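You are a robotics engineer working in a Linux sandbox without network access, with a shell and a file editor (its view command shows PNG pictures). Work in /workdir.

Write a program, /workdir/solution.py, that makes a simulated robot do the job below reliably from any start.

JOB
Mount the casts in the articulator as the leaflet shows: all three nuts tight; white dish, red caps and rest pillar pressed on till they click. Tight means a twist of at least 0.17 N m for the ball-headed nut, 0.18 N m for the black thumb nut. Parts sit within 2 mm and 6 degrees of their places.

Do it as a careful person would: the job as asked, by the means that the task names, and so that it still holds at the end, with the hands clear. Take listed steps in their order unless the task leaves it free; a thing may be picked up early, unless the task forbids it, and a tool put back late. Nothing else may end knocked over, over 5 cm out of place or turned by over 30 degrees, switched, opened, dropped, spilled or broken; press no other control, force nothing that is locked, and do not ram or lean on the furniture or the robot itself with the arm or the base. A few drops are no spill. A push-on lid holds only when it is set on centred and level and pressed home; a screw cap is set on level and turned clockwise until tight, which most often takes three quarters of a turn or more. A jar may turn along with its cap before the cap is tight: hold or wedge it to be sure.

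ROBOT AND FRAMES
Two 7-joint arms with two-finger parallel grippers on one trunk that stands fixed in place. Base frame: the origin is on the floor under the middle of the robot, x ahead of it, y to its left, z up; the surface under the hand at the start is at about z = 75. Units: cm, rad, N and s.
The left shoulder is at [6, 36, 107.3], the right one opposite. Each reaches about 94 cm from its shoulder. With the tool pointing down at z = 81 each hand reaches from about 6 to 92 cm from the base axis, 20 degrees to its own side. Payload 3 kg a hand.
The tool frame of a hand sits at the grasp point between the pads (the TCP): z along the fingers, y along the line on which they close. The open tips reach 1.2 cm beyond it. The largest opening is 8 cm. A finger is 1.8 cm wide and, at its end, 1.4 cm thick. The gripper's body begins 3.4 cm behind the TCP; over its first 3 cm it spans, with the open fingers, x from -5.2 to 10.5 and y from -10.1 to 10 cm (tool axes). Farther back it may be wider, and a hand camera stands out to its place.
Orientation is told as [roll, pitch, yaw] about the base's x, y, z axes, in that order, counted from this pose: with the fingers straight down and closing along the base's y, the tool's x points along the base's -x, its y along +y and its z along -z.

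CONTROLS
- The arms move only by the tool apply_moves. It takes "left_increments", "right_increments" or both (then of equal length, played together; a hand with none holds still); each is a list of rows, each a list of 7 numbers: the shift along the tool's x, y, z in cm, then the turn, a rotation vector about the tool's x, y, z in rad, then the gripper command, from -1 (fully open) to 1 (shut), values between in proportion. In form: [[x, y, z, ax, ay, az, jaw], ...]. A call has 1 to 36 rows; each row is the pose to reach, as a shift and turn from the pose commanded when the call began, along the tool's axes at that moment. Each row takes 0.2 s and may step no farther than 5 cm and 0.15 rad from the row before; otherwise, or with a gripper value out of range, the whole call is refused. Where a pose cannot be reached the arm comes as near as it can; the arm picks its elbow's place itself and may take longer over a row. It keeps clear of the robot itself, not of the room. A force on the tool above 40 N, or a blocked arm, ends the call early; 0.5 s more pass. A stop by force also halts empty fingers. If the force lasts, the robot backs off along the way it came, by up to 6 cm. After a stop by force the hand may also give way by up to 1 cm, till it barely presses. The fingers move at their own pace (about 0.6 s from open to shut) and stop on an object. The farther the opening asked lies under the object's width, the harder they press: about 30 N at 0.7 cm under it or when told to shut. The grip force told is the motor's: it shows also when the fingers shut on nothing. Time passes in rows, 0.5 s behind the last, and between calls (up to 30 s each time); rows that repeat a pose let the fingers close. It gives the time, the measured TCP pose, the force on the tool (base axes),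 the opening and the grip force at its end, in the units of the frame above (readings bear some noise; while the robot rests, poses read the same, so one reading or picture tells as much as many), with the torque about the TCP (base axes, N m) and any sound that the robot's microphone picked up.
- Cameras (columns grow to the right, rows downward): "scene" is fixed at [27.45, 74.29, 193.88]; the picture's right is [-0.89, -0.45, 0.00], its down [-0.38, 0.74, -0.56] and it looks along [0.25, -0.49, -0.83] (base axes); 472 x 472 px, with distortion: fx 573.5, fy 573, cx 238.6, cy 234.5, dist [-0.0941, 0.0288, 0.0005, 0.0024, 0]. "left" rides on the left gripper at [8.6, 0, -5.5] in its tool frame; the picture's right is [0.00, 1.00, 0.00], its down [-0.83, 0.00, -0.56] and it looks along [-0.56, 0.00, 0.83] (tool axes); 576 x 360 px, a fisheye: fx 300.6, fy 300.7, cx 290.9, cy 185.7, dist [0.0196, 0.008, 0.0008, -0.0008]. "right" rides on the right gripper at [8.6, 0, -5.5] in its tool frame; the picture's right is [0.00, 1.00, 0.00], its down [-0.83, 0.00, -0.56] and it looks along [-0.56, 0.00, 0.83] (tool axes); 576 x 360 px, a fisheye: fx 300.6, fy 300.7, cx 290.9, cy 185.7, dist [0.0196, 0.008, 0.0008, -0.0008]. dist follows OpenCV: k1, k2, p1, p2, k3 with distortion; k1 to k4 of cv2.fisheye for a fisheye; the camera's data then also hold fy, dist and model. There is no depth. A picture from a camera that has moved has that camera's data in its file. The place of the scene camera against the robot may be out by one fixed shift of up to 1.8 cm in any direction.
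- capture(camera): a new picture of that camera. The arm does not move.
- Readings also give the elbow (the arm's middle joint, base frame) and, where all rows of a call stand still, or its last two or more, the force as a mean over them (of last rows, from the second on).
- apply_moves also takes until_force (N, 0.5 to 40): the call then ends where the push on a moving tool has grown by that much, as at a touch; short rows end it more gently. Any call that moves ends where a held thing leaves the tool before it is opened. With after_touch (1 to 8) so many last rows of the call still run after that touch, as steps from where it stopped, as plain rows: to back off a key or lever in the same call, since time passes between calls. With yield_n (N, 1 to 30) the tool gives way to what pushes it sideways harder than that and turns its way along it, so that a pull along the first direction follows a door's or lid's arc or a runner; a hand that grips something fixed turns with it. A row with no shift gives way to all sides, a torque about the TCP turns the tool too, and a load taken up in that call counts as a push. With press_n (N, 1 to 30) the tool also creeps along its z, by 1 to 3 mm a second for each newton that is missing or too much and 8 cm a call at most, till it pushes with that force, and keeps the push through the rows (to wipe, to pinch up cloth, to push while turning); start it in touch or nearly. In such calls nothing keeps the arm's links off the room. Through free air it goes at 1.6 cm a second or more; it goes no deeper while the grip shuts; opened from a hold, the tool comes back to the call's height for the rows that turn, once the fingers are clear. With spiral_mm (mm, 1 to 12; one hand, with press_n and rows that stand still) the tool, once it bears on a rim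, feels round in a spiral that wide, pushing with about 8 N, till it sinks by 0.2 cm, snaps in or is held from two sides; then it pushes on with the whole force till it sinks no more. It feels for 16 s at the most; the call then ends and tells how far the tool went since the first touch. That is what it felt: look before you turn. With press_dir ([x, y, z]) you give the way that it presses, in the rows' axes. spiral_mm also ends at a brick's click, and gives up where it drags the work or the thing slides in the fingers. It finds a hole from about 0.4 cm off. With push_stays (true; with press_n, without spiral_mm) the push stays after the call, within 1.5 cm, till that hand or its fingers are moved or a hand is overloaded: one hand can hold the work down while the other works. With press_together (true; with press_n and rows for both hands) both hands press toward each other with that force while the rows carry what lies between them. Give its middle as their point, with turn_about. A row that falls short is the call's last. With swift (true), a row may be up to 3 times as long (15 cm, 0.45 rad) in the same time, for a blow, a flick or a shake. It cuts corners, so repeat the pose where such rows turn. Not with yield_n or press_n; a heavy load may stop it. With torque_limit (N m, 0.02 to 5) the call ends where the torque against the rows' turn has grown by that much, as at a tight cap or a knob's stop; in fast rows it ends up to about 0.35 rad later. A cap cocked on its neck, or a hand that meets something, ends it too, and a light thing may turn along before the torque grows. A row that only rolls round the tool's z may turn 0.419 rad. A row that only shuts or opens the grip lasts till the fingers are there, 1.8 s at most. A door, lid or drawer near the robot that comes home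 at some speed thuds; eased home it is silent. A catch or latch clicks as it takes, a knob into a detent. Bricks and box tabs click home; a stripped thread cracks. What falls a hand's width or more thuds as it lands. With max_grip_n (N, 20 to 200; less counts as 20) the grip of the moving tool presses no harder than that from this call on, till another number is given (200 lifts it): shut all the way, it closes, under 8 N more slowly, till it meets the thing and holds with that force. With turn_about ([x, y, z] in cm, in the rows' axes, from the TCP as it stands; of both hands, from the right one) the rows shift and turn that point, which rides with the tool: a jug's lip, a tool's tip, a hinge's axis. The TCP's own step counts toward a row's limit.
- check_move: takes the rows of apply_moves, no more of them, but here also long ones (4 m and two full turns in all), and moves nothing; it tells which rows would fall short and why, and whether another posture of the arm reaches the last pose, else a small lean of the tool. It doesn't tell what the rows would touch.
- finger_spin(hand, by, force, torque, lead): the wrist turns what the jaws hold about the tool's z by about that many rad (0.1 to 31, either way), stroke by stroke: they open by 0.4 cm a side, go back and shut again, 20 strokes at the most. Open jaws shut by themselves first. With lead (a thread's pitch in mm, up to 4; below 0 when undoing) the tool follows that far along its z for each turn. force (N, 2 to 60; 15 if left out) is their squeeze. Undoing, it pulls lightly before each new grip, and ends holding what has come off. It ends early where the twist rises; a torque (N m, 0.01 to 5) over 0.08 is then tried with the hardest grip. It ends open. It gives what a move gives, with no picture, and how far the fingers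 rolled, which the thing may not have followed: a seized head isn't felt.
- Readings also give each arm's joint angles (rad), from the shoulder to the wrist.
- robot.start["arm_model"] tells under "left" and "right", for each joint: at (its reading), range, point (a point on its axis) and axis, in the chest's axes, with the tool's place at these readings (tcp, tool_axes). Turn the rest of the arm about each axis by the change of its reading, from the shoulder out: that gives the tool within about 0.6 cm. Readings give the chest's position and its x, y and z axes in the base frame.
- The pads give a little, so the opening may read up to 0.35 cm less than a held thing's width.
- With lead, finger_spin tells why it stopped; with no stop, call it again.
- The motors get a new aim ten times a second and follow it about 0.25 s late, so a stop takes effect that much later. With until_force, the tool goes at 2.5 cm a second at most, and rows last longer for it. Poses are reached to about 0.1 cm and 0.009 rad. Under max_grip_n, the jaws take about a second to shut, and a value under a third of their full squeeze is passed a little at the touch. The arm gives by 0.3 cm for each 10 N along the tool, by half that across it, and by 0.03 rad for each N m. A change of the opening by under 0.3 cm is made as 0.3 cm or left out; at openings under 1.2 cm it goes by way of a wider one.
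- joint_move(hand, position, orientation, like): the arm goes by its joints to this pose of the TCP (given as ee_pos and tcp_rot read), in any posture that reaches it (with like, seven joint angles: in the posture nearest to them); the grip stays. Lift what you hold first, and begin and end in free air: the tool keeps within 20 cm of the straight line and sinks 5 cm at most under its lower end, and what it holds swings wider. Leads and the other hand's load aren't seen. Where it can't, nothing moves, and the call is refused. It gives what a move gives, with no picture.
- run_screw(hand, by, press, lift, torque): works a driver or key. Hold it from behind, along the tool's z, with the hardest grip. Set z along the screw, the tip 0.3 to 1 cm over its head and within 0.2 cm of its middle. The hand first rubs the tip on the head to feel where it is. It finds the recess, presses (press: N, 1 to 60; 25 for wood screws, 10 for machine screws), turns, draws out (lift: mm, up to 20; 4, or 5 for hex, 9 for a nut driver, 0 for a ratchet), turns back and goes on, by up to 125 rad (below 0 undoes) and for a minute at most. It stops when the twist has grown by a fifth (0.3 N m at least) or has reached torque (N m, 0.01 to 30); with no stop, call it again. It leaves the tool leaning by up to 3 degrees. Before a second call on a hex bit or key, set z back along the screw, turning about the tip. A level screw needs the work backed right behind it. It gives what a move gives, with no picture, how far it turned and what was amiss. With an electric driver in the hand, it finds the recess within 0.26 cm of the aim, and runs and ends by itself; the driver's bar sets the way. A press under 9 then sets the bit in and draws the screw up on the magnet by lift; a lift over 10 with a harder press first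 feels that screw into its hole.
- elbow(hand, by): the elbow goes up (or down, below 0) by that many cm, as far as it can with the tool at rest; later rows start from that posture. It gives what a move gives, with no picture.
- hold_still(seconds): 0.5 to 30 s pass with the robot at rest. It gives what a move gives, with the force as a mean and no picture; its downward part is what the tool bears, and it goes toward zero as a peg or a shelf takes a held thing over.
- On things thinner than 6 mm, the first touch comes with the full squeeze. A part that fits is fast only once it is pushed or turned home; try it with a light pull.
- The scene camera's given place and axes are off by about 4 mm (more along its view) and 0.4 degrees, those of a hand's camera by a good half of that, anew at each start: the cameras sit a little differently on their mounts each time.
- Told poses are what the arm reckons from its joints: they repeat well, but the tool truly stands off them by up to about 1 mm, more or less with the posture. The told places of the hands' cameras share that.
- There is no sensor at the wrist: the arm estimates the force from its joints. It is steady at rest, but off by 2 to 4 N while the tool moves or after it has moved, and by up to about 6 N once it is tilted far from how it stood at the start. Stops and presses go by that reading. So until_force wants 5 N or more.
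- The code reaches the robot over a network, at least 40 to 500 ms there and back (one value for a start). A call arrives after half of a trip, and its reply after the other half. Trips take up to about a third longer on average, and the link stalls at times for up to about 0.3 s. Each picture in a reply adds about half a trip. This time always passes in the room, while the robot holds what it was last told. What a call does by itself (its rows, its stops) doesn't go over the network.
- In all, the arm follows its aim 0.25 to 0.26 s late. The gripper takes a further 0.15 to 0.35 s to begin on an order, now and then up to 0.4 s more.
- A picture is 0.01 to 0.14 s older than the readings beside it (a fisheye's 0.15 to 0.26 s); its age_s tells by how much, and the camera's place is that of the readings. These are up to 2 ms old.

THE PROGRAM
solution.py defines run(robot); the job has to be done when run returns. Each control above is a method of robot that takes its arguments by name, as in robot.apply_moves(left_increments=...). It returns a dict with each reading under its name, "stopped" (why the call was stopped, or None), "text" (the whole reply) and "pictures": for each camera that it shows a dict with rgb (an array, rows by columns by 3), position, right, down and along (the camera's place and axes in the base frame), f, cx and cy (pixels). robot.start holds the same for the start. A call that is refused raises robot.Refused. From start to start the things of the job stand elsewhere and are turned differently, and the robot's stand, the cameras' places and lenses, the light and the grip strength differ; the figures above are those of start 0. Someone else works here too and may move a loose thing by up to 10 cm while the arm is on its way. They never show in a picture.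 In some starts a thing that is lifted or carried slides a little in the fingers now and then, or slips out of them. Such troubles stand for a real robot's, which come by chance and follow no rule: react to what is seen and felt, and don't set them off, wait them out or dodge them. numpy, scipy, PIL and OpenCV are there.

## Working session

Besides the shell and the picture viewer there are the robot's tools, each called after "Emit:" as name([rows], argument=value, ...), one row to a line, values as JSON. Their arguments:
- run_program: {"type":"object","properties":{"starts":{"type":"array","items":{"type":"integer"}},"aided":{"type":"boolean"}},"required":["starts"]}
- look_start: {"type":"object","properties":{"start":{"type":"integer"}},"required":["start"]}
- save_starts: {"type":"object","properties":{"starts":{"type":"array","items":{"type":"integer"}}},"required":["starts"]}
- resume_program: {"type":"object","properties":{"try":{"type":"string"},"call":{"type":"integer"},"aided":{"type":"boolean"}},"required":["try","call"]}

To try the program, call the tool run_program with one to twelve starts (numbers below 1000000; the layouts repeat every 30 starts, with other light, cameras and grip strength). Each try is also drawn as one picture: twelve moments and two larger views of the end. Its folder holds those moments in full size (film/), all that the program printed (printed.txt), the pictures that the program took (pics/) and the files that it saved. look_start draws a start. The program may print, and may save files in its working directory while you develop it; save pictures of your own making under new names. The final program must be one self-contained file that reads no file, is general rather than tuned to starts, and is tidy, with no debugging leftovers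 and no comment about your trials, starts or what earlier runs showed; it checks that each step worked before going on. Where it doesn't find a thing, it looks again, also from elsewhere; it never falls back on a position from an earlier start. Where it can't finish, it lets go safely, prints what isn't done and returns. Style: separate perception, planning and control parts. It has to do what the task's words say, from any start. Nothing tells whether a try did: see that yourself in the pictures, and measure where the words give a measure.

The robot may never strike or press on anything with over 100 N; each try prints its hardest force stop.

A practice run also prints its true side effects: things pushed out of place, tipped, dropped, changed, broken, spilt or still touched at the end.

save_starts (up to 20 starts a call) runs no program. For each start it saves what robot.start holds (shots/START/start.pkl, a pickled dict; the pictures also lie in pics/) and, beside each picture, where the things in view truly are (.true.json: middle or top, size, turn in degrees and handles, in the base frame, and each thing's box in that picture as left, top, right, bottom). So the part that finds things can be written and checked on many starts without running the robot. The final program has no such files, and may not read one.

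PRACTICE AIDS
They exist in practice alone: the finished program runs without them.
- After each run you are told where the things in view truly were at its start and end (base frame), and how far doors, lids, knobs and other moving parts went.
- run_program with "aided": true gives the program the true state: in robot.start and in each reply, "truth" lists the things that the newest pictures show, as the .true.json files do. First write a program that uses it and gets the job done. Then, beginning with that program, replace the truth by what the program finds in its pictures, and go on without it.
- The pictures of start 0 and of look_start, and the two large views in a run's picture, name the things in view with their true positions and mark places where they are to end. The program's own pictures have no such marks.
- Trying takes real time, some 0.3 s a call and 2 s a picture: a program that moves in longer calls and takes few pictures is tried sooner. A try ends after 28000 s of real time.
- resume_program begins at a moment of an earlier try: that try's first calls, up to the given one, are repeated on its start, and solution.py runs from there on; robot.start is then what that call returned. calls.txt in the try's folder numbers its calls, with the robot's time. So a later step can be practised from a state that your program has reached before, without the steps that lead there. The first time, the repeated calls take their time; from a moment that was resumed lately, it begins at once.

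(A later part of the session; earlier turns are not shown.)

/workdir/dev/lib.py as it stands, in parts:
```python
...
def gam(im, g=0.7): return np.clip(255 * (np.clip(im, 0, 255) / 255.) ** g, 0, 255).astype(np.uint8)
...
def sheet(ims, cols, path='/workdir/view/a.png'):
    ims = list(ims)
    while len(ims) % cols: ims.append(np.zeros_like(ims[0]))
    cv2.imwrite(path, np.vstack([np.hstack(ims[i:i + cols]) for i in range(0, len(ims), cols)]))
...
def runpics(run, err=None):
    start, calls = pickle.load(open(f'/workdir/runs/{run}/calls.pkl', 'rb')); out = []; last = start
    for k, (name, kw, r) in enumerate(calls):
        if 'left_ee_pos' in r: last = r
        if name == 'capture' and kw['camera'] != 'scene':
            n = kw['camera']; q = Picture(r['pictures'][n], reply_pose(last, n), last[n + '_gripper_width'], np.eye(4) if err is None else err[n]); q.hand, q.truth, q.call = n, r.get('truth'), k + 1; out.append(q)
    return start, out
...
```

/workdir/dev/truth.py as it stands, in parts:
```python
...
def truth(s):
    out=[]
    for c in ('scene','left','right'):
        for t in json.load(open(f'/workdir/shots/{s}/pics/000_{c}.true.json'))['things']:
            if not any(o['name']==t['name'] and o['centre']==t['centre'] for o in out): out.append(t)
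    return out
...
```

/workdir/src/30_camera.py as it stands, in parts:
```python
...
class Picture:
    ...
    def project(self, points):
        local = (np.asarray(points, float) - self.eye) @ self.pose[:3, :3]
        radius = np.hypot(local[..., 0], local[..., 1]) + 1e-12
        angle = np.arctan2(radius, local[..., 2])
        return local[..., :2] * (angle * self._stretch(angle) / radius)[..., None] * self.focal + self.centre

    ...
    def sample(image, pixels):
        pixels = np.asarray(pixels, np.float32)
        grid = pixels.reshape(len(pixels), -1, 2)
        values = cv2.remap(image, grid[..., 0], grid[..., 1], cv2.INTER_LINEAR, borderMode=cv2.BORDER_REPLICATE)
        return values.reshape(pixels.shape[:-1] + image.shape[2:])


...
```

```bash
cd /workdir; cat src/30_camera.py src/50_kinematics.py src/60_arm.py
```

```text
# =============================================================================
# Perception: pictures, and the fit of a shape's edges to them
# =============================================================================

class Picture:
    """A picture of a hand's fisheye camera, with the tool's pose and opening at that moment."""

    def __init__(self, data, tool, opening, mount_error):
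        self.rgb = np.asarray(data['rgb'], np.float32)
        self.focal, self.centre = np.array([data['f'], data['fy']]), np.array([data['cx'], data['cy']])
        self.distortion = np.asarray(data['dist'], float)
        axes = Rotation.from_matrix(np.stack([data['right'], data['down'], data['along']], 1)).as_matrix()
        self.told, self.tool, self.opening = pose_at(data['position'], axes), tool, opening
        self.correct(mount_error)

    def correct(self, mount_error):
        self.pose = self.told @ mount_error
        self.eye = self.pose[:3, 3]

    def _stretch(self, angle):
        k, a = self.distortion, angle * angle
        return 1 + a * (k[0] + a * (k[1] + a * (k[2] + a * k[3])))

    def project(self, points):
        local = (np.asarray(points, float) - self.eye) @ self.pose[:3, :3]
        radius = np.hypot(local[..., 0], local[..., 1]) + 1e-12
        angle = np.arctan2(radius, local[..., 2])
        return local[..., :2] * (angle * self._stretch(angle) / radius)[..., None] * self.focal + self.centre

    def rays(self, pixels):
        flat = (np.asarray(pixels, float) - self.centre) / self.focal
        angle = radius = np.hypot(flat[..., 0], flat[..., 1]) + 1e-12
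        for _ in range(6):
            angle = radius / self._stretch(angle)
        local = np.concatenate([flat * (np.sin(angle) / radius)[..., None], np.cos(angle)[..., None]], -1)
        return local @ self.pose[:3, :3].T

    def on_level(self, pixels, z):
        rays = self.rays(pixels)
        return self.eye + rays * ((z - self.eye[2]) / np.minimum(rays[..., 2], -1e-3))[..., None]

    @cached_property
    def clear(self):
        """1 where the picture shows the room, 0 on the hand itself and on the border."""
        mask = np.zeros(self.rgb.shape[:2], np.uint8)
        mask[3:-3, 3:-3] = 1
        for body in finger_bodies(self.opening):
            rim = np.vstack([body + s * (np.roll(body, k, 0) - body) for s in (0, 0.25, 0.5) for k in (1, 4)])
            outline = cv2.convexHull(np.round(self.project(apply(self.tool, rim))).astype(np.int32))
            cv2.fillConvexPoly(mask, outline, 0)
        mask[-PALM_ROWS:] = 0
        return cv2.erode(mask, np.ones((3, 3), np.uint8)).astype(np.float32)

    @cached_property
    def smooth(self):
        return cv2.GaussianBlur(self.rgb, (0, 0), 0.6)

    @staticmethod
    def sample(image, pixels):
        pixels = np.asarray(pixels, np.float32)
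        grid = pixels.reshape(len(pixels), -1, 2)
        values = cv2.remap(image, grid[..., 0], grid[..., 1], cv2.INTER_LINEAR, borderMode=cv2.BORDER_REPLICATE)
        return values.reshape(pixels.shape[:-1] + image.shape[2:])


class EdgeSearch:
    """The visible edge points of a shape in a picture, and the contrast along the normal of each."""

    STEP = 0.5

    def __init__(self, shape, pose, picture, reach, blockers=(), limit=400):
        self.picture = picture
        eye = apply(inverse(pose), picture.eye)
        points, tangents = shape.edges_from(eye)
        index = np.arange(len(points))[::len(points) // (2 * limit) + 1]
        index = index[~shape.solids.hide(points[index], eye)]
        self.possible = len(index)
        if len(index):
            index = index[picture.sample(picture.clear, picture.project(apply(pose, points[index]))) > 0.99]
        for other, other_pose in blockers:
            back = inverse(other_pose)
            if len(index):
                index = index[~other.solids.hide(apply(back @ pose, points[index]), apply(back, picture.eye))]
        self.index, self.local = index, points[index]
        self.count = len(index)
        if self.count:
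            self._measure(apply(pose, self.local), tangents[index] @ pose[:3, :3].T, reach)

    def _measure(self, points, tangents, reach):
        picture = self.picture
        self.pixels = picture.project(points)
        slopes = (picture.project(points[:, None] + 0.01 * np.eye(3)) - self.pixels[:, None]) / 0.01
        along = unit(np.einsum('nk,nkj->nj', tangents, slopes))
        self.normals = along[:, ::-1] * [1, -1]
        self.gradient = np.einsum('nkj,nj->nk', slopes, self.normals)
        offsets = np.arange(-reach - 1, reach + 1.01, self.STEP)
        line = self.pixels[:, None] + offsets[:, None] * self.normals[:, None]
        colour = sum(picture.sample(picture.smooth, line + s * along[:, None]) for s in (-1.3, 0, 1.3)) / 3
        change, mean = colour[:, 2:] - colour[:, :-2], colour[:, 1:-1]
        size = np.linalg.norm(mean, axis=2) + 1e-6
        shade = (change * mean).sum(2) / size
        tint = np.maximum((change * change).sum(2) - shade ** 2, 0)
        contrast = np.sqrt(shade ** 2 + 4 * tint) * (picture.sample(picture.clear, line[:, 1:-1]) > 0.5)
        before, here, after = contrast[:, :-2], contrast[:, 1:-1], contrast[:, 2:]
        peak = (here > before) & (here >= after) & (before > 0) & (after > 0)
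        bend = np.minimum(before - 2 * here + after, -1e-6)
        self.offsets = offsets[2:-2] + self.STEP * np.clip(0.5 * (before - after) / bend, -0.5, 0.5)
        relative = (here / (size[:, 1:-1] + 60)) ** 2
        self.strength = np.where(peak, relative / (relative + 0.045 ** 2), 0)

    def match(self, pose, spread):
        """For the shape at this pose: each point's place, its miss in pixels, and the quality of its match."""
        points = apply(pose, self.local)
        moved = ((self.picture.project(points) - self.pixels) * self.normals).sum(1)
        miss = self.offsets - moved[:, None]
        quality = self.strength / (1 + (miss / spread) ** 2) ** 2
        rows, best = np.arange(self.count), (quality * self.strength).argmax(1)
        return points, miss[rows, best], quality[rows, best]


@dataclass
class Fit:
    pose: np.ndarray
    score: float            # share of the visible edge points that lie on an edge of the picture
    seen: float             # share of the shape's front edges that the pictures can show
    scores: tuple = ()      # the score in each picture


def belief(position, rotation, axes=None):
    """The information matrix of a pose known to these standard deviations (cm, rad) along the axes."""
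    frame = np.kron(np.eye(2), np.eye(3) if axes is None else axes)
    sigma = np.concatenate([np.broadcast_to(position, 3), np.broadcast_to(rotation, 3)])
    return frame @ np.diag(1.0 / sigma ** 2) @ frame.T


PIXEL_NOISE = 0.6
COARSE = ((12, (8, 8, 6, 5)), (8, (5, 4, 3)), (5, (3, 2, 1.5)))
FINE = ((6, (3, 2.5, 2)), (4, (1.5, 1.2, 1.0)), (3, (1.0, 1.0)))


def fit_shape(shape, guess, pictures, prior, blockers=(), schedule=FINE, anchor=None, limit=400):
    """Moves the shape from the guess till its edges lie on those of the pictures."""
    pose, anchor = guess, guess if anchor is None else anchor
    searches = []
    for reach, spreads in schedule:
        searches = [EdgeSearch(shape, pose, p, reach, blockers, limit) for p in pictures]
        for spread in spreads:
            pivot = apply(pose, shape.middle)
            drift = np.concatenate([pivot - apply(anchor, shape.middle), turn_of(pose[:3, :3] @ anchor[:3, :3].T)])
            normal, pull = prior.copy(), -prior @ drift
            for search in searches:
                if search.count:
                    points, miss, quality = search.match(pose, spread)
                    rows = np.hstack([search.gradient, np.cross(points - pivot, search.gradient)])
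                    weighted = rows * (quality / (PIXEL_NOISE * spread) ** 2)[:, None]
                    normal += weighted.T @ rows
                    pull += weighted.T @ miss
            step = np.linalg.solve(normal, pull)
            pose = shifted(turned_about(pose, turn(step[3:]), pivot), step[:3])
    support = [s.match(pose, 1.8)[2].sum() if s.count else 0.0 for s in searches]
    count = sum(s.count for s in searches)
    return Fit(pose, sum(support) / (count + 5), count / (1 + sum(s.possible for s in searches)),
               tuple(v / (s.count + 5) for v, s in zip(support, searches)))


def calibrate(shape, pose, pictures, prior, mount_error):
    """Finds how the camera truly sits on its hand, from pictures of one shape taken from different sides."""
    for reach, spreads in COARSE[1:] + FINE:
        searches = [s for s in (EdgeSearch(shape, pose, p, reach) for p in pictures) if s.count]
        for spread in spreads:
            pivot = apply(pose, shape.middle)
            normal = np.zeros((12, 12))
            normal[:6, :6], normal[6:, 6:] = prior, belief(0.25, 0.004)
            pull = -normal @ np.concatenate([np.zeros(6), mount_error[:3, 3], turn_of(mount_error)])
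            for search in searches:
                points, miss, quality = search.match(pose, spread)
                slope, camera = search.gradient, search.picture.pose
                rows = np.hstack([slope, np.cross(points - pivot, slope), -slope @ camera[:3, :3],
                                  -np.cross(points - camera[:3, 3], slope) @ camera[:3, :3]])
                weighted = rows * (quality / (5 * PIXEL_NOISE * spread) ** 2)[:, None]
                normal += weighted.T @ rows
                pull += weighted.T @ miss
            step = np.linalg.solve(normal, pull)
            pose = shifted(turned_about(pose, turn(step[3:6]), pivot), step[:3])
            mount_error = mount_error @ pose_at(step[6:9], turn(step[9:]))
            for picture in pictures:
                picture.correct(mount_error)
    return mount_error, pose


# =============================================================================
# Planning: reach of an arm
# =============================================================================

class Kinematics:
    """The arm's joints, and the elbow-up posture in which it reaches a pose."""

    def __init__(self, start, name):
        model = start['arm_model'][name]
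        chest = pose_at(start['chest position'], np.array(start['chest axes']).T)
        self.home = np.array(model['at'])
        self.limits = np.array(model['range'])
        self.pivots = apply(chest, model['point'])
        self.axes = unit(np.array(model['axis']) @ chest[:3, :3].T)
        self.tool = chest @ pose_at(model['tcp'], Rotation.from_matrix(np.array(model['tool_axes']).T).as_matrix())
        self.shoulder = self.pivots[0]

    def forward(self, joints):
        """The tool's pose, and a point and the direction of each joint's axis."""
        spins = turn(self.axes * (joints - self.home)[:, None])
        axes, shift = np.eye(3), np.zeros(3)
        pivots, directions = np.empty((7, 3)), np.empty((7, 3))
        for k in range(7):
            pivots[k], directions[k] = axes @ self.pivots[k] + shift, axes @ self.axes[k]
            axes = axes @ spins[k]
            shift = pivots[k] - axes @ self.pivots[k]
        return pose_at(shift, axes) @ self.tool, pivots, directions

    def posture(self, pose):
        """Joint angles for the pose with the upper arm in a vertical plane, or None."""
        behind = apply(pose, [0, 0, -21.0]) - self.shoulder
        if np.linalg.norm(behind) > 81:
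            return None
        bearing = np.arctan2(behind[1], behind[0])
        joints = np.array([bearing * np.sign(self.axes[0, 2]), 0.4, 0.0, 1.8, 0.0, 0.95, 0.0])
        tool, _, directions = self.forward(joints)
        twist = yaw_of(pose[:3, :3] @ tool[:3, :3].T) * np.sign(directions[6, 2])
        joints[6] = self.limits[6].mean() + wrap(twist - self.limits[6].mean())
        free = [0, 1, 3, 4, 5, 6]
        for _ in range(25):
            tool, pivots, directions = self.forward(joints)
            error = np.concatenate([(pose[:3, 3] - tool[:3, 3]) / 40, turn_of(pose[:3, :3] @ tool[:3, :3].T)])
            if np.linalg.norm(error) < 2e-3:
                return joints
            jacobian = np.hstack([np.cross(directions, tool[:3, 3] - pivots) / 40, directions])[free].T
            step = np.linalg.solve(jacobian.T @ jacobian + 1e-4 * np.eye(6), jacobian.T @ error)
            joints[free] += step * min(1.0, 0.6 / np.abs(step).max())
            joints[3] = max(joints[3], 0.55)
        return None


# =============================================================================
# Control: one arm
# =============================================================================

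class Setback(Exception):
    """A step did not go as planned; it may be tried again after a new look."""


class Arm:
    """One arm with its gripper and camera. Poses are those of the tool in the base frame."""

    def __init__(self, robot, name):
        self.robot, self.name = robot, name
        self.side = 1 if name == 'left' else -1
        self.kinematics = Kinematics(robot.start, name)
        self.mount_error = np.eye(4)
        self.jaw = -1.0
        self.reply = robot.start

    def _reading(self, key):
        return self.reply[f'{self.name}_{key}']

    @property
    def pose(self):
        return pose_at(self._reading('ee_pos'), Rotation.from_euler('xyz', self._reading('tcp_rot')).as_matrix() @ DOWN)

    @property
    def opening(self):
        return self._reading('gripper_width')

    @property
    def force(self):
        return np.array(self._reading('force'))

    @property
    def joints(self):
        return np.array(self._reading('joint angles'))

    def call(self, control, **arguments):
        self.reply = getattr(self.robot, control)(**arguments)
        return self.reply

    def rows(self, poses, **options):
        """Runs through poses that are given as seen from the present one. Returns why it stopped, if it did."""
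        here = self.pose
        rows = [[*map(float, local[:3, 3]), *map(float, turn_of(local)), float(self.jaw)]
                for local in (inverse(here) @ pose for pose in poses)]
        return self.call('apply_moves', **{f'{self.name}_increments': rows}, **options)['stopped']

    def follow(self, goals, step=4.0, spin=0.14, rest=0, **options):
        """Goes in straight lines through the goals. Returns why it stopped early, if it did."""
        poses, last = [], self.pose
        for goal in goals:
            distance, angle = gap_between(last, goal)
            count = max(1, int(np.ceil(max(distance / step, angle / spin))))
            poses += [blend(last, goal, (k + 1) / count) for k in range(count)]
            last = goal
        poses += [last] * rest
        for first in range(0, len(poses), 36):
            batch = poses[first:first + 36]
            distance, angle = gap_between(self.pose, batch[0])
            if distance > 4.9 or angle > 0.149:
                return self.follow(poses[first:], 0.7 * step, 0.7 * spin, **options) if first else 'out of step'
            stopped = self.rows(batch, **options)
            if stopped:
                return stopped
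            distance, angle = gap_between(self.pose, batch[-1])
            if distance > 0.8 or angle > 0.06:
                return 'fell short'
        return None

    def picture(self):
        reply = self.robot.capture(camera=self.name)
        return Picture(reply['pictures'][self.name], self.pose, self.opening, self.mount_error)
```

View /workdir/view/leaf.png

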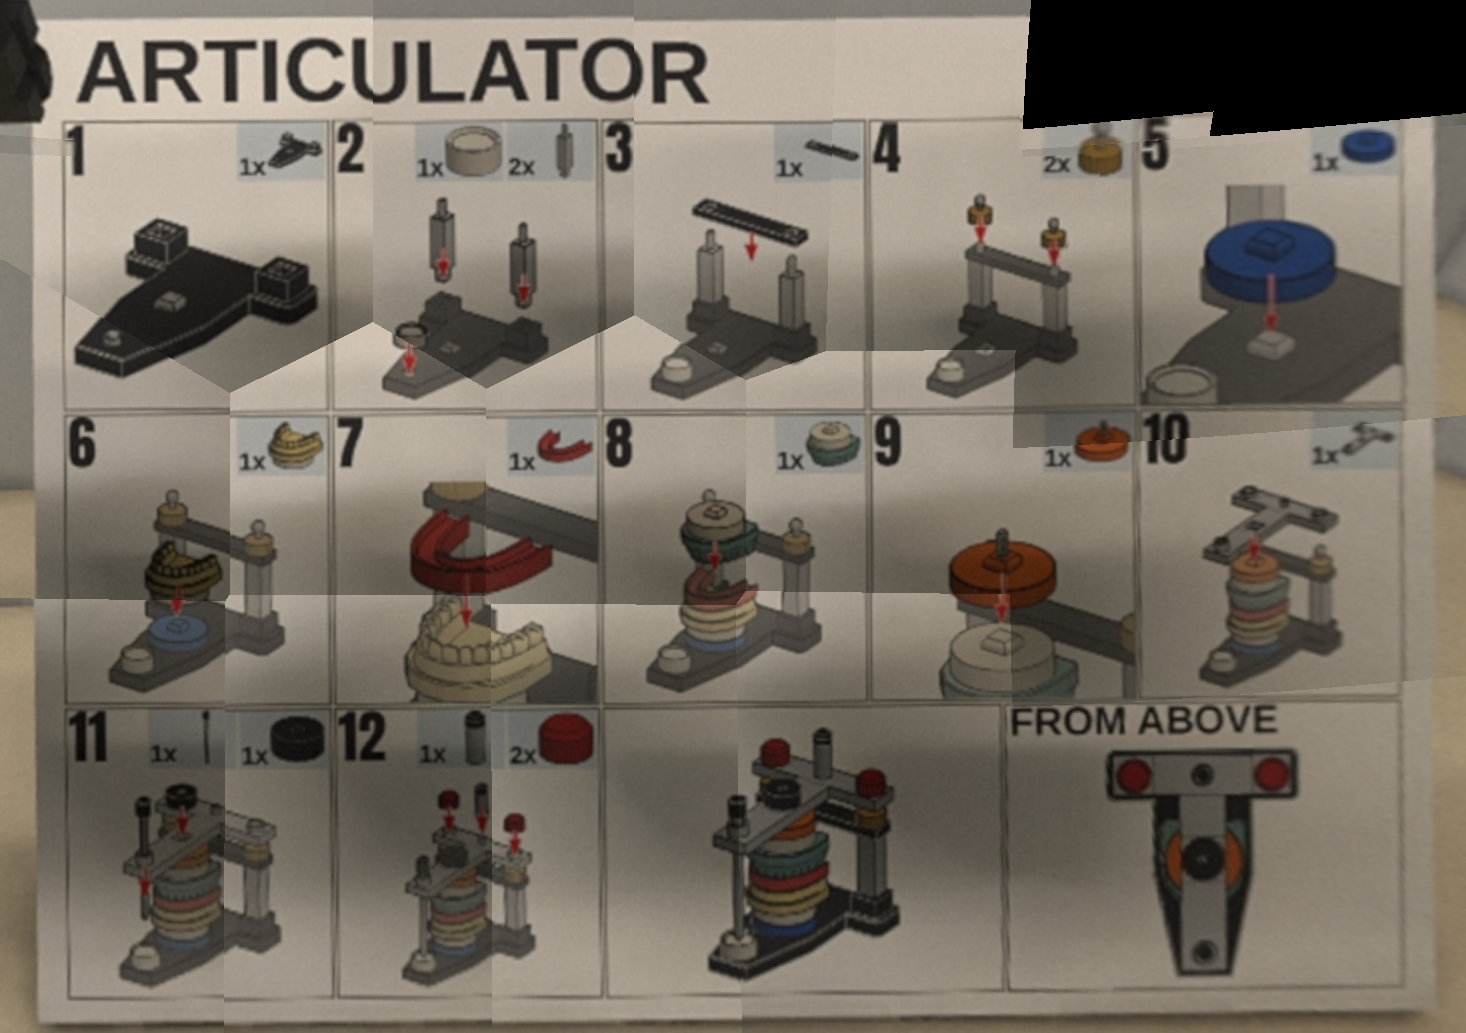

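```bash
cd /workdir; cat dev/lib.py dev/build.sh dev/recorder.py dev/x_survey.py dev/truth.py
```

```text
"""loads the source parts into one namespace for offline work"""
import glob, pickle, sys
for _f in sorted(glob.glob('/workdir/src/*.py')): exec(compile(open(_f).read(), _f, 'exec'), globals())
def gam(im, g=0.7): return np.clip(255 * (np.clip(im, 0, 255) / 255.) ** g, 0, 255).astype(np.uint8)
def oldpics(run, err=None):
    out = []
    for p in pickle.load(open(f'/workdir/runs/{run}/log.pkl', 'rb')):
        q = Picture(p, pose_at(p['tcp'], p['R']), p['width'], np.eye(4) if err is None else err[p['hand']]); q.tag, q.hand, q.truth = p['tag'], p['hand'], p['truth']; out.append(q)
    return out
def overlay(pic, items, n=400, half=None, blockers=(), centre=None, mask=False):
    """crop around the first item with the models' edge points; items: [(shape, pose)]"""
    if centre is None: centre = apply(items[0][1], items[0][0].middle)
    half = half or items[0][0].radius * 1.15
    c = pic.project(centre); h = half * 300 / np.linalg.norm(centre - pic.eye); s = n / (2 * h)
    M = np.array([[s, 0, n / 2 - s * c[0]], [0, s, n / 2 - s * c[1]]])
    src = pic.rgb * (0.7 + 0.3 * pic.clear[..., None]) if mask else pic.rgb
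    im = np.ascontiguousarray(gam(cv2.warpAffine(src, M, (n, n), flags=cv2.INTER_CUBIC))[..., ::-1])
    for k, (shape, pose) in enumerate(items):
        e = EdgeSearch(shape, pose, pic, 3, list(blockers) + items[:k] + items[k + 1:])
        if not e.count: continue
        q = e.match(pose, 1.8)[2]
        for uv, w in zip(e.pixels * s + M[:, 2], q):
            cv2.circle(im, tuple(int(v) for v in np.round(uv * 8)), 9, (0, 255, 0) if w > 0.35 else (255, 0, 255), -1, cv2.LINE_AA, 3)
    return np.ascontiguousarray(im[::-1, ::-1])
def label(im, text): cv2.putText(im, str(text), (3, 14), 0, .45, (0, 0, 0), 3); cv2.putText(im, str(text), (3, 14), 0, .45, (0, 255, 255), 1); return im
def sheet(ims, cols, path='/workdir/view/a.png'):
    ims = list(ims)
    while len(ims) % cols: ims.append(np.zeros_like(ims[0]))
    cv2.imwrite(path, np.vstack([np.hstack(ims[i:i + cols]) for i in range(0, len(ims), cols)]))
def plane_view(pic, pose, z, half, res, step=1):
    import cam
    n = int(2 * half / res); X, Y = np.meshgrid((np.arange(n) + .5) * res - half, half - (np.arange(n) + .5) * res)
    im = pic.sample(pic.rgb, pic.project(apply(pose, np.stack([X, Y, 0 * X + z], -1))))
    return cam.grid(np.ascontiguousarray(gam(im)[..., ::-1]), -half, -half, res, step, True)
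def side_view(pic, pose, half, res, zc):
    import cam
    d = apply(inverse(pose), pic.eye); ex = unit(np.cross(UP, d * [1, 1, 0]))
    n = int(2 * half / res); X, Y = np.meshgrid((np.arange(n) + .5) * res - half, zc + half - (np.arange(n) + .5) * res)
    im = pic.sample(pic.rgb, pic.project(apply(pose, X[..., None] * ex + Y[..., None] * UP)))
    return cam.grid(np.ascontiguousarray(gam(im)[..., ::-1]), -half, -zc - half, res, .5, True)
def refine_dims(build, dims, sets, free=None, rounds=7, verbose=True, sig=0.15):
    """sets: list of dict(pose, pics, prior[, blockers]); refines dims and poses together"""
    free = list(dims) if free is None else free; d0 = dict(dims); dims = dict(dims); anchors = [s['pose'].copy() for s in sets]
    for it in range(rounds):
        spread = [4, 3, 2, 1.5, 1.2, 1, 1, 1, 1, 1][it]; shape = build(**dims); alts = [build(**{**dims, k: dims[k] + 1e-4}) for k in free]
        n = len(free); N = np.zeros((n + 6 * len(sets),) * 2); b = np.zeros(len(N)); N[:n, :n] = np.eye(n) / sig ** 2; b[:n] = -np.array([dims[k] - d0[k] for k in free]) / sig ** 2; sc = []
        for j, s in enumerate(sets):
            pose = s['pose']; pivot = apply(pose, shape.middle); sl = slice(n + 6 * j, n + 6 * j + 6); N[sl, sl] += s['prior']
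            b[sl] -= s['prior'] @ np.concatenate([pose[:3, 3] - anchors[j][:3, 3], turn_of(pose[:3, :3] @ anchors[j][:3, :3].T)])
            for pic in s['pics']:
                e = EdgeSearch(shape, pose, pic, 6, s.get('blockers', ()), limit=5000)
                if not e.count: continue
                P, miss, q = e.match(pose, spread); eye = apply(inverse(pose), pic.eye); J = np.zeros((e.count, len(N))); base = shape.edges_from(eye)[0]
                for k, a in enumerate(alts):
                    pts = a.edges_from(eye)[0]
                    if len(pts) == len(base): J[:, k] = (((pts - base)[e.index] / 1e-4) @ pose[:3, :3].T * e.gradient).sum(1)
                J[:, sl] = np.hstack([e.gradient, np.cross(P - pivot, e.gradient)]); W = J * (q / (0.6 * spread) ** 2)[:, None]; N += W.T @ J; b += W.T @ miss; sc.append(q.mean())
        x = np.linalg.solve(N, b)
        for k, v in zip(free, x): dims[k] += v
        for j, s in enumerate(sets):
            st = x[n + 6 * j:n + 6 * j + 6]; s['pose'] = shifted(turned_about(s['pose'], turn(st[3:]), apply(s['pose'], shape.middle)), st[:3])
    if verbose: print(build.__name__, {k: round(float(v), 3) for k, v in dims.items()}, np.round(np.mean(sc), 2))
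    return dims
def reply_pose(r, n): return pose_at(r[n + '_ee_pos'], Rotation.from_euler('xyz', r[n + '_tcp_rot']).as_matrix() @ DOWN)
def runpics(run, err=None):
    start, calls = pickle.load(open(f'/workdir/runs/{run}/calls.pkl', 'rb')); out = []; last = start
    for k, (name, kw, r) in enumerate(calls):
        if 'left_ee_pos' in r: last = r
        if name == 'capture' and kw['camera'] != 'scene':
            n = kw['camera']; q = Picture(r['pictures'][n], reply_pose(last, n), last[n + '_gripper_width'], np.eye(4) if err is None else err[n]); q.hand, q.truth, q.call = n, r.get('truth'), k + 1; out.append(q)
    return start, out
def alltruth(pics):
    out = []
    for p in pics:
        for t in p.truth or []:
            if not any(o['name'] == t['name'] and np.linalg.norm(np.subtract(o['centre'], t['centre'])) < 1 for o in out): out.append(t)
    return out
#!/bin/bash
# build.sh [dev files...]: concatenates src/*.py and the given dev files into solution.py
cd /workdir; cat src/*.py "$@" > solution.py; python3 -m py_compile solution.py && wc -l solution.py
class Recorder:
    """Development only: keeps every call and reply."""
    def __init__(self, robot):
        self._robot, self.start, self.Refused, self.calls = robot, robot.start, robot.Refused, []
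    def __getattr__(self, name):
        def call(**kw):
            r = getattr(self._robot, name)(**kw)
            self.calls.append((name, kw, r))
            return r
        return call
    def save(self):
        import pickle
        pickle.dump((self.start, self.calls), open('calls.pkl', 'wb'))

def run(robot):
    robot = Recorder(robot)
    try:
        arms = [Arm(robot, 'left'), Arm(robot, 'right')]
        for arm in arms:
            arm.follow([tool_pose([39, 34 * arm.side, 106], 0, 0.25)], rest=1)
        for arm in arms:
            for x, y in ((39, 34), (65, 34), (65, 11), (39, 11)):
                s = arm.follow([tool_pose([x, y * arm.side, 106], 0, 0.25)], rest=2)
                if s: print(arm.name, x, y, s)
                arm.picture()
            arm.follow([tool_pose([39, 34 * arm.side, 106], 0, 0.25)])
    finally:
        robot.save()
import json, numpy as np
def truth(s):
    out=[]
    for c in ('scene','left','right'):
        for t in json.load(open(f'/workdir/shots/{s}/pics/000_{c}.true.json'))['things']:
            if not any(o['name']==t['name'] and o['centre']==t['centre'] for o in out): out.append(t)
    return out
if __name__=='__main__':
    names={}
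    for s in range(30):
        for t in truth(s): names.setdefault(t['name'],[]).append((s,t))
    for n,l in names.items():
        print(n,len(l),{tuple(t['size']) for s,t in l}, {k for s,t in l for k in t})
        print('   ',' | '.join(f"{s}:{t['centre'][0]:.0f},{t['centre'][1]:.0f},{t['foot_top_z'][0]} y{t['yaw']:.0f}"+(f" t{t['tilt']}" if t['tilt'] else '') for s,t in l))
```

```bash
cd /workdir; cat dev/meas2.py dev/meas3.py dev/meas4.py dev/meas5.py
```

```text
from lib import *
from meas1 import defaults
def lower(nose=-7.8,nw=1.76,wy=-1.0,ww=3.25,by=3.93,back=7.3,bw=6.4,t=1.58,sx=4.6,sy=5.6,so=1.2,si=0.62,st=3.1,kb=0.66,kt=0.55,kh=2.2,py=-6.2,pr=0.45,ph=2.2,z0=0.1):
    s=Shape()
    half=[(nw,nose),(ww,wy),(ww,by),(bw-.6,by),(bw-.18,by+.18),(bw,by+.6),(bw,back-.6),(bw-.18,back-.18),(bw-.6,back)]
    s.loop(mirrored(half),z0).loop(mirrored(half),t).body(mirrored(half[:3]),z0,t).body(mirrored(half[3:]),z0,t)
    for x in (-sx,sx): s.prism(rectangle(so,so,x,sy),t,st).loop(rectangle(si,si,x,sy),st)
    s.prism(rectangle(kb,kb),t,kh,rectangle(kt,kt)).round(pr,t,ph,0,py)
    return s
def upper(nose=-7.4,w=1.5,by=4.25,back=6.9,bw=5.9,t=1.0,sx=4.6,sy=5.6,ro=0.85,ri=0.6,rh=1.4,k=0.72,py=-6.2,bo=0.75,bi=0.42,bh=2.0,pr=0.4,ph=1.8):
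    s=Shape(); half=[(w,nose),(w,by),(bw,by),(bw,back)]
    s.loop(mirrored(half),0).loop(mirrored(half),t).body(mirrored(half[:2]),0,t).body(mirrored(half[2:]),0,t).loop(rectangle(k,k),t)
    for x in (-sx,sx): s.round(ro,t,rh,x,sy).ring(ri,rh,x,sy)
    return s.round(bo,t,bh,0,py).ring(bi,bh,0,py).round(pr,t,ph,0,sy)
if __name__=='__main__':
    errs={}
    for f,name,hand,poses,fix in ((lower,'lower articulator frame','left',((64.6,8.6,75,-80),(62.4,8.3,75,-77)),['st']),(upper,'upper articulator frame','right',((68.9,-15.1,76.6,-111),(64.6,-15.5,76.6,-84)),['bh'])):
        dims=defaults(f); sets=[]
        for run,c in zip(('006_start3','006_start12'),poses):
            pics=[p for p in oldpics(run) if p.tag[0]==name]
            sets.append(dict(pose=pose_at(c[:3],about_z(c[3]*DEG))@pose_at([0,.25,0]),pics=pics,prior=belief([1,1,.001],[1e-4,1e-4,.1]),err=np.eye(4),run=run))
        for it in range(10):
            for s in sets: s['err'],s['pose']=calibrate(f(**dims),s['pose'],s['pics'],s['prior'],s['err'])
            dims=refine_dims(f,dims,sets,[k for k in dims if k not in fix],verbose=it==9)
        for s in sets:
            print(s['err'][:3,3].round(3),(turn_of(s['err'])/DEG).round(2),apply(s['pose'],[0,-.25,0]).round(2),round(yaw_of(s['pose'])/DEG,2)); errs.setdefault(s['run'],{})[hand]=s['err']
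    pickle.dump(errs,open('errs.pkl','wb'))
    P=oldpics('006_start3',errs['006_start3']); ims=[]
    for i,c,yaw,z in ((27,(62.8,34,75.8),-90,2.2),(31,(49.6,21,75.8),79,1.1),(35,(58.1,55,75),-88,2.6)):
        ims.append(plane_view(P[i],pose_at(c,about_z(yaw*DEG)),z,3.5,7/560))
    for i,c,yaw in ((24,(62.8,34,75.8),-90),(52,(64,-41.7,75),0),(32,(58.1,55,75),-88)):
        ims.append(side_view(P[i],pose_at(c,about_z(yaw*DEG)),3.5,7/560,1.8))
    sheet([i[:559,:559] for i in ims],3)
from lib import *
from meas1 import defaults
def post(w=0.8,z0=1.5,z1=6.7,r=0.4,h=8.6):
    return Shape().prism(rectangle(w,w),z0,z1).round(r,z1,h)
def brace(l=5.8,w=1.0,t=0.8,sx=4.6,r=0.5):
    return Shape().prism(rectangle(l,w),0,t).ring(r,t,sx).ring(r,t,-sx)
def bplate(r=2.6,t=1.0,kb=.65,kt=.55,h=1.6):
    return Shape().round(r,0,t).prism(rectangle(kb,kb),t,h,rectangle(kt,kt))
def oplate(r=2.6,t=1.0,kb=.7,kt=.55,kh=1.5,sr=.3,h=2.9):
    return Shape().round(r,0,t).prism(rectangle(kb,kb),t,kh,rectangle(kt,kt)).round(sr,kh,h)
def nut(r=1.22,t=1.2,nr=.28,br=.5,bz=2.4):
    return Shape(.12).round(r,0,t).round(nr,t,2.0,rims=(True,False)).ball(br,bz)
def cap(r=1.15,t=1.15,rt=.95,h=1.4):
    return Shape(.12).round(r,0,t,rims=(True,False)).round(r,t,h,top=rt,rims=(False,True))
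def thumb(r=1.47,h=1.3,ri=.3):
    return Shape(.12).round(r,0,h).ring(ri,h)
def dish(r=1.4,h=1.4,ri=1.18):
    return Shape(.12).round(r,0,h).ring(ri,h)
def pin(r=.3,z=11.0,R=.7,h=12.6):
    return Shape(.15).round(r,2.8,z,rims=(False,False)).round(R,z,h)
def pillar(r=.7,z=2.8,R=.68,z2=3.3,rt=.5,h=3.6,ri=.42):
    return Shape(.12).round(r,0,z).round(R,z,z2,rims=(False,False)).round(R,z2,h,top=rt,rims=(False,True)).ring(ri,0)
def outline(d): return mirrored([(d['x1'],d['y1']),(d['x2'],d['y2']),(d['x3'],d['y3']),(d['x4'],d['y4']),(d['x4'],d['y5']),(d['x6'],d['y6'])])
def ycast(x1=.65,y1=-3.15,x2=1.7,y2=-2.7,x3=2.55,y3=-1.7,x4=2.9,y4=-.2,y5=2.15,x6=2.5,y6=2.55,z0=1.2,z1=2.1,r=2.4):
    s=Shape().prism(outline(locals()),z0,z1).round(r,0,z0,rims=(True,False))
    t=np.linspace(0,np.pi/2,7); return s.body(mirrored(np.stack([2.6*np.sin(t)+.01,1.9-4.5*np.cos(t)],1)),z1,3.7)
def bcast(x1=.65,y1=-3.15,x2=1.7,y2=-2.7,x3=2.55,y3=-1.7,x4=2.9,y4=-.2,y5=2.15,x6=2.5,y6=2.55,z0=1.6,z1=2.5,r=2.4,t=3.7,kb=.65,kt=.55,h=4.3):
    return Shape().prism(outline(locals()),z0,z1).round(r,z1,t).prism(rectangle(kb,kb),t,h,rectangle(kt,kt))
def arch(a,b,y0,n,off):
    t=np.linspace(-np.pi/2,np.pi/2,61); c=np.stack([a*np.sign(t)*np.abs(np.sin(t))**1,y0-b*np.abs(np.cos(t))**n],1); d=unit(np.gradient(c,axis=0)); return c+off*d[:,::-1]*[1,-1]
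def wax(a=2.25,b=4.3,y0=2.45,n=1.0,w=.71,wi=.49,h=1.1):
    s=Shape(); o,i=arch(a,b,y0,n,w),arch(a,b,y0,n,-w)
    for c in (o,i): s.curve(c,0).curve(c,h)
    s.curve(arch(a,b,y0,n,wi),h).curve(arch(a,b,y0,n,-wi),h)
    for k in range(0,60,4): s.body(np.array([o[k],o[k+4],i[k+4],i[k]]),0,h)
    return s
if __name__=='__main__':
    errs=pickle.load(open('errs.pkl','rb')); P={r:oldpics(r,errs[r]) for r in errs}; ims=[]
    for f,name,off,fix in ((post,'square post',0,[]),(brace,'cross brace',0,[]),(oplate,'orange mounting plate',0,[]),(nut,'ball-headed nut',0,[]),(cap,'red joint cap',0,[]),(thumb,'black thumb nut',0,[]),(dish,'white incisal dish',0,[]),(pin,'incisal pin',0,[]),(ycast,'yellow mounted cast',.3,['y6']),(bcast,'blue mounted cast',.3,['y6']),(wax,'red wax bite',0,['y0'])):
        sets=[]
        for r in P:
            for t in pickle.load(open(f'../runs/{r}/things.pkl','rb')):
                pics=[p for p in P[r] if p.tag[0]==name and np.allclose(p.tag[1],t['centre'])]
                if t['name']==name and pics and t['tilt']<2:
                    sets.append(dict(pose=pose_at([*t['centre'][:2],t['foot_top_z'][0]],about_z(t['yaw']*DEG))@pose_at([0,off,0]),pics=pics,prior=belief([1,1,.001],[1e-4,1e-4,.03]),t=t))
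        dims=defaults(f); dims=refine_dims(f,dims,sets,[k for k in dims if k not in fix],rounds=9)
        print('    ',[(apply(s['pose'],[0,-off,0])[:2]-s['t']['centre'][:2]).round(2).tolist() for s in sets])
        ims.append(overlay(sets[0]['pics'][0],[(f(**dims),sets[0]['pose'])],400))
    sheet(ims,4)
from lib import *
from meas1 import defaults
from meas3 import pillar
def arch(a,b,y0,n,off,ye):
    t=np.linspace(-1,1,241); th=np.sign(t)*np.abs(t)**1.0*np.pi/2
    c=np.stack([a*np.sin(th),y0-b*np.abs(np.cos(th))**n],1); c=c[c[:,1]<ye+.3]; s=np.r_[0,np.cumsum(np.linalg.norm(np.diff(c,axis=0),axis=1))]
    h=len(c)//2; se=np.interp(ye,c[h:,1],s[h:])-s[h]; q=s[h]+np.linspace(-se,se,49); c=np.stack([np.interp(q,s,c[:,0]),np.interp(q,s,c[:,1])],1)
    d=unit(np.gradient(c,axis=0,edge_order=2)); return c+off*d[:,::-1]*[1,-1]
def wax(a=2.27,f=-1.82,y0=3.0,n=.7,w=.68,wi=.47,h=1.1,ye=2.42,fl=.75):
    s=Shape(); A=lambda o:arch(a,y0-f,y0,n,o,ye); o,i=A(w),A(-w)
    for c in (o,i):
        s.curve(c,0).curve(c,h)
        for k in (0,-1): s.line([*c[k],0],[*c[k],h])
    s.curve(A(wi),h).curve(A(-wi),h)
    for k in (0,-1): s.line([*A(wi)[k],fl],[*A(-wi)[k],fl])
    for k in range(0,48,4): s.body(np.array([o[k],o[k+4],i[k+4],i[k]]),0,fl-.01)
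    for k in range(0,48,4):
        for p,q in((o,A(wi)),(i,A(-wi))): s.body(np.array([p[k],p[k+4],q[k+4],q[k]]),0,h)
    s.o=o;s.c=A(0)
    return s
errs=pickle.load(open('errs.pkl','rb')); P={r:oldpics(r,errs[r]) for r in errs}; ims=[]
sets=[dict(pose=pose_at(c,about_z(y*DEG)),pics=[p for p in P[r] if p.tag[0]=='red wax bite'],prior=belief([1,1,.001],[1e-4,1e-4,.03])) for r,c,y in(('006_start3',(49.6,21,75.8),79),('006_start12',(40.2,5.8,75),-54))]
d=defaults(wax); d=refine_dims(wax,d,sets,[k for k in d if k not in('f','y0')],rounds=9); print([s['pose'][:3,3].round(2) for s in sets]); W=wax(**d); print(W.c[24::4].round(2).tolist(), W.o.min(0),W.o.max(0))
ims+=[overlay(sets[0]['pics'][k],[(W,sets[0]['pose'])],320) for k in (1,3)]
import cam
Q=P['006_start3']; pp=[Q[k] for k in (8,46,40,41,42,43,9,11)]
c=np.mean([Q[8].on_level([[0,0]],75.7)[0]*0+[64,-2,75.7]],0)
best=max((fit_shape(pillar(),pose_at([x,y,75.7],about_z(a)@about_y(np.pi/2))@pose_at([0,0,-1.8]),pp[:2],belief([1,1,.01],[.3,.3,.3]),schedule=COARSE) for x in(63,64,65) for y in(-1.5,-2,-2.5) for a in(-.2,.2,2.9,3.3)),key=lambda f:f.score)
print(best.score,best.pose.round(2)); sets=[dict(pose=best.pose,pics=pp,prior=belief([1,1,.001],[.01,.01,.3]))]
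d=defaults(pillar); d=refine_dims(pillar,d,sets,rounds=9); ims+=[overlay(p,[(pillar(**d),sets[0]['pose'])],320) for p in pp[:2]]
for r,k in (('006_start3',40),('006_start3',62),('006_start12',9),('006_start12',60)):
    p=P[r][k]; pad=Shape(.15).prism(rectangle(.9,.5,0,p.opening/2+.5),-.5,1.25); ims.append(overlay(p,[(pad,p.tool)],320,2.2)); 
    p.clear=np.ones_like(p.clear); ims[-1]=overlay(p,[(pad,p.tool)],320,2.2)
sheet(ims,4)
from lib import *
from meas1 import defaults
def fingers(hx=.88,t=1.0,z0=-.5,z1=1.15,T=1.45,yi=1.25,zi=-2.3,xi=1.0,zk=-.3,yo=2.9,zo=-2.3,i0=0.0,w=8.0):
    s=Shape(.1)
    for k in(-1,1):
        P=lambda x,y,z:[x,k*(w/2+y),z]
        s.line(P(hx,.1,z0),P(hx,t,z0)).line(P(hx,.1,z1),P(hx,T,z1)).line(P(hx,t,z0),P(hx,t,z1)).line(P(-hx,.1,z0),P(-hx,t-.2,z0))
        s.line(P(hx,T,z1),P(hx,T,0)).line(P(-hx,t-.2,z0),P(hx,t,z0)) if False else None
        s.line(P(hx,T,z1),P(hx,T,0)).line(P(-hx,yi-.35,z0),P(hx,yi-.35,z0)).line(P(-hx,i0,z0),P(-hx,i0,z0+.6)).line(P(-hx,i0,z1),P(-hx,i0,z1-.5)).line(P(-hx,i0,z1),P(-.25,i0,z1)).line(P(.25,i0,z1),P(hx,i0,z1))
    s.body(rectangle(.1,.1),-9,-8.9)
    return s
sets=[]
for s in range(30):
    st=pickle.load(open(f'../shots/{s}/start.pkl','rb'))
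    for n in('left','right'):
        p=Picture(st['pictures'][n],reply_pose(st,n),st[n+'_gripper_width'],np.eye(4)); p.clear=np.ones_like(p.clear)
        p.told=inverse(p.tool)@p.told; p.correct(np.eye(4)); sets.append(dict(pic=p,pics=[p],prior=belief(.2,.0035)))
d=defaults(fingers)
for s in sets: s['pose']=fit_shape(fingers(),np.eye(4),s['pics'],s['prior'],schedule=COARSE+FINE).pose
for it in range(4):
    d=refine_dims(fingers,d,sets,['hx','t','z0','z1','T','yi','i0'],rounds=6)
    F=[fit_shape(fingers(**d),np.eye(4),s['pics'],s['prior'],schedule=COARSE+FINE) for s in sets]
    for s,f in zip(sets,F): s['pose']=f.pose
    T=np.array([f.pose[:3,3] for f in F]); print(T.mean(0).round(3),T.std(0).round(3),np.sort([f.score for f in F])[[0,1,5,30]].round(2))
print(T[[6,7,24,25]].round(2)); errs=pickle.load(open('errs.pkl','rb'))
for r in errs:
    for n in errs[r]: print((sets[0]['pic'].told@inverse(errs[r][n])@inverse(sets[0]['pic'].told))[:3,3].round(2))
sheet([overlay(sets[k]['pic'],[(fingers(**d),sets[k]['pose'])],320,1.8,centre=np.array([0,4.6*(-1)**k,0])) for k in np.argsort([f.score for f in F])[[0,1,30,59]]],4)
```

View /workdir/start0/pics/000_scene.png

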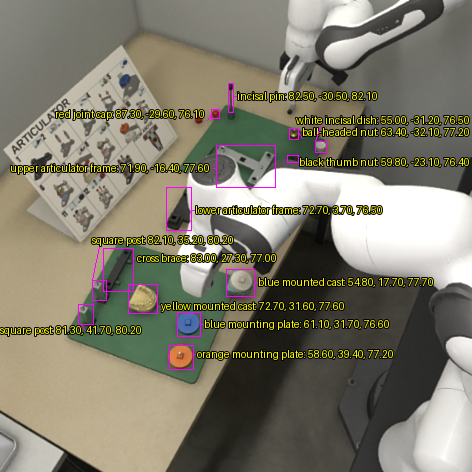

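```bash
cd /workdir/dev; python3 - <<'E'
from truth import *
import re
for s in range(30):
    T=truth(s); f=[t for t in T if t['name'].startswith('lower')][0]
    short=lambda n:''.join(w[:3] for w in n.split()[:2])
    print(s,'F(%.0f,%.0f)'%tuple(f['centre'][:2]),len(T),'maxx %.0f'%max(t['centre'][0] for t in T),' '.join(f"{short(t['name'])}:{t['tilt']:.0f}" for t in T if t['tilt']>3))
print(truth(3)[0]); print(sorted({t['name'] for s in range(30) for t in truth(s)}))
E
sed -n 1,12p ../runs/008_start30/calls.txt; ls ../runs/008_start30
```

```text
0 F(73,4) 16 maxx 87 blumou:14 uppart:6 redjoi:27
1 F(52,-12) 16 maxx 75 uppart:5
2 F(68,8) 16 maxx 90 uppart:6
3 F(65,9) 16 maxx 90 
4 F(77,8) 16 maxx 93 uppart:7 blathu:27
5 F(56,1) 16 maxx 70 uppart:6 redjoi:180
6 F(74,6) 16 maxx 91 whiinc:30
7 F(74,10) 16 maxx 92 uppart:8
8 F(70,-2) 16 maxx 94 blumou:15 uppart:11
9 F(65,-3) 16 maxx 84 uppart:5
10 F(66,9) 16 maxx 86 blumou:13 uppart:8
11 F(61,-1) 16 maxx 75 oramou:15 uppart:6 whiinc:25
12 F(62,8) 16 maxx 84 blumou:11 balnut:116
13 F(70,7) 16 maxx 94 redwax:8 uppart:8
14 F(70,-2) 16 maxx 84 redwax:12 oramou:14
15 F(70,-4) 16 maxx 82 uppart:9 balnut:116 balnut:23
16 F(52,-2) 16 maxx 73 blumou:10 uppart:5 balnut:29
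17 F(72,-3) 16 maxx 77 uppart:7 balnut:30
18 F(72,8) 16 maxx 88 blumou:13 redwax:9 redjoi:33
19 F(70,-4) 16 maxx 88 blumou:10 blumou:13
20 F(66,-4) 16 maxx 93 redwax:11 blathu:28
21 F(70,-12) 16 maxx 89 redwax:11
22 F(54,4) 16 maxx 82 blumou:11 blathu:22
23 F(50,-3) 16 maxx 68 uppart:5 whiinc:30 redjoi:29
24 F(52,-2) 16 maxx 71 blumou:11 uppart:8
25 F(71,8) 16 maxx 86 blumou:14
26 F(62,7) 16 maxx 82 blumou:11
27 F(68,1) 16 maxx 87 blumou:10 uppart:8 blathu:32
28 F(73,3) 16 maxx 78 uppart:4
29 F(73,-5) 16 maxx 83 balnut:26 blathu:32 redjoi:29
{'name': 'lower articulator frame', 'centre': [64.6, 8.6, 76.5], 'size': [12.8, 15.1, 3.1], 'yaw': -80.0, 'tilt': 0, 'foot_top_z': [75.0, 78.1], 'box': [190, 218, 239, 280]}
['ball-headed nut', 'black thumb nut', 'blue mounted cast', 'blue mounting plate', 'cross brace', 'incisal pin', 'lower articulator frame', 'orange mounting plate', 'red joint cap', 'red wax bite', 'square post', 'upper articulator frame', 'white incisal dish', 'yellow mounted cast']
1 2.0 s apply_moves
2 4.0 s apply_moves
3 5.2 s apply_moves
4 5.3 s capture
5 7.8 s apply_moves
6 7.9 s capture
7 10.2 s apply_moves
8 10.3 s capture
9 12.7 s apply_moves
10 12.8 s capture
11 14.7 s apply_moves
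12 15.9 s apply_moves
calls.pkl
calls.txt
film
film.png
pics
printed.txt
solution.py
```

```bash
cd /workdir/dev; cat > t1.py <<'E'
from lib import *
ims=[]
for run in ('008_start30','008_start35'):
    st,P=runpics(run)
    res=.13; xs=np.arange(105,18,-res); ys=np.arange(70,-72,-res); Y,X=np.meshgrid(ys,xs); G=np.stack([X,Y,0*X+75.8],-1)
    best=np.full(X.shape,1e9); im=np.zeros(X.shape+(3,),np.float32)
    for p in P:
        uv=p.project(G); ok=p.sample(p.clear,uv)>.99; d=np.linalg.norm(G-p.eye,axis=-1); m=ok&(d<best); im[m]=p.sample(p.rgb,uv)[m]; best[m]=d[m]
    ims.append(gam(im,.8)[...,::-1])
sheet(ims,1)
E
python3 t1.py
```

```text
(no output)
```

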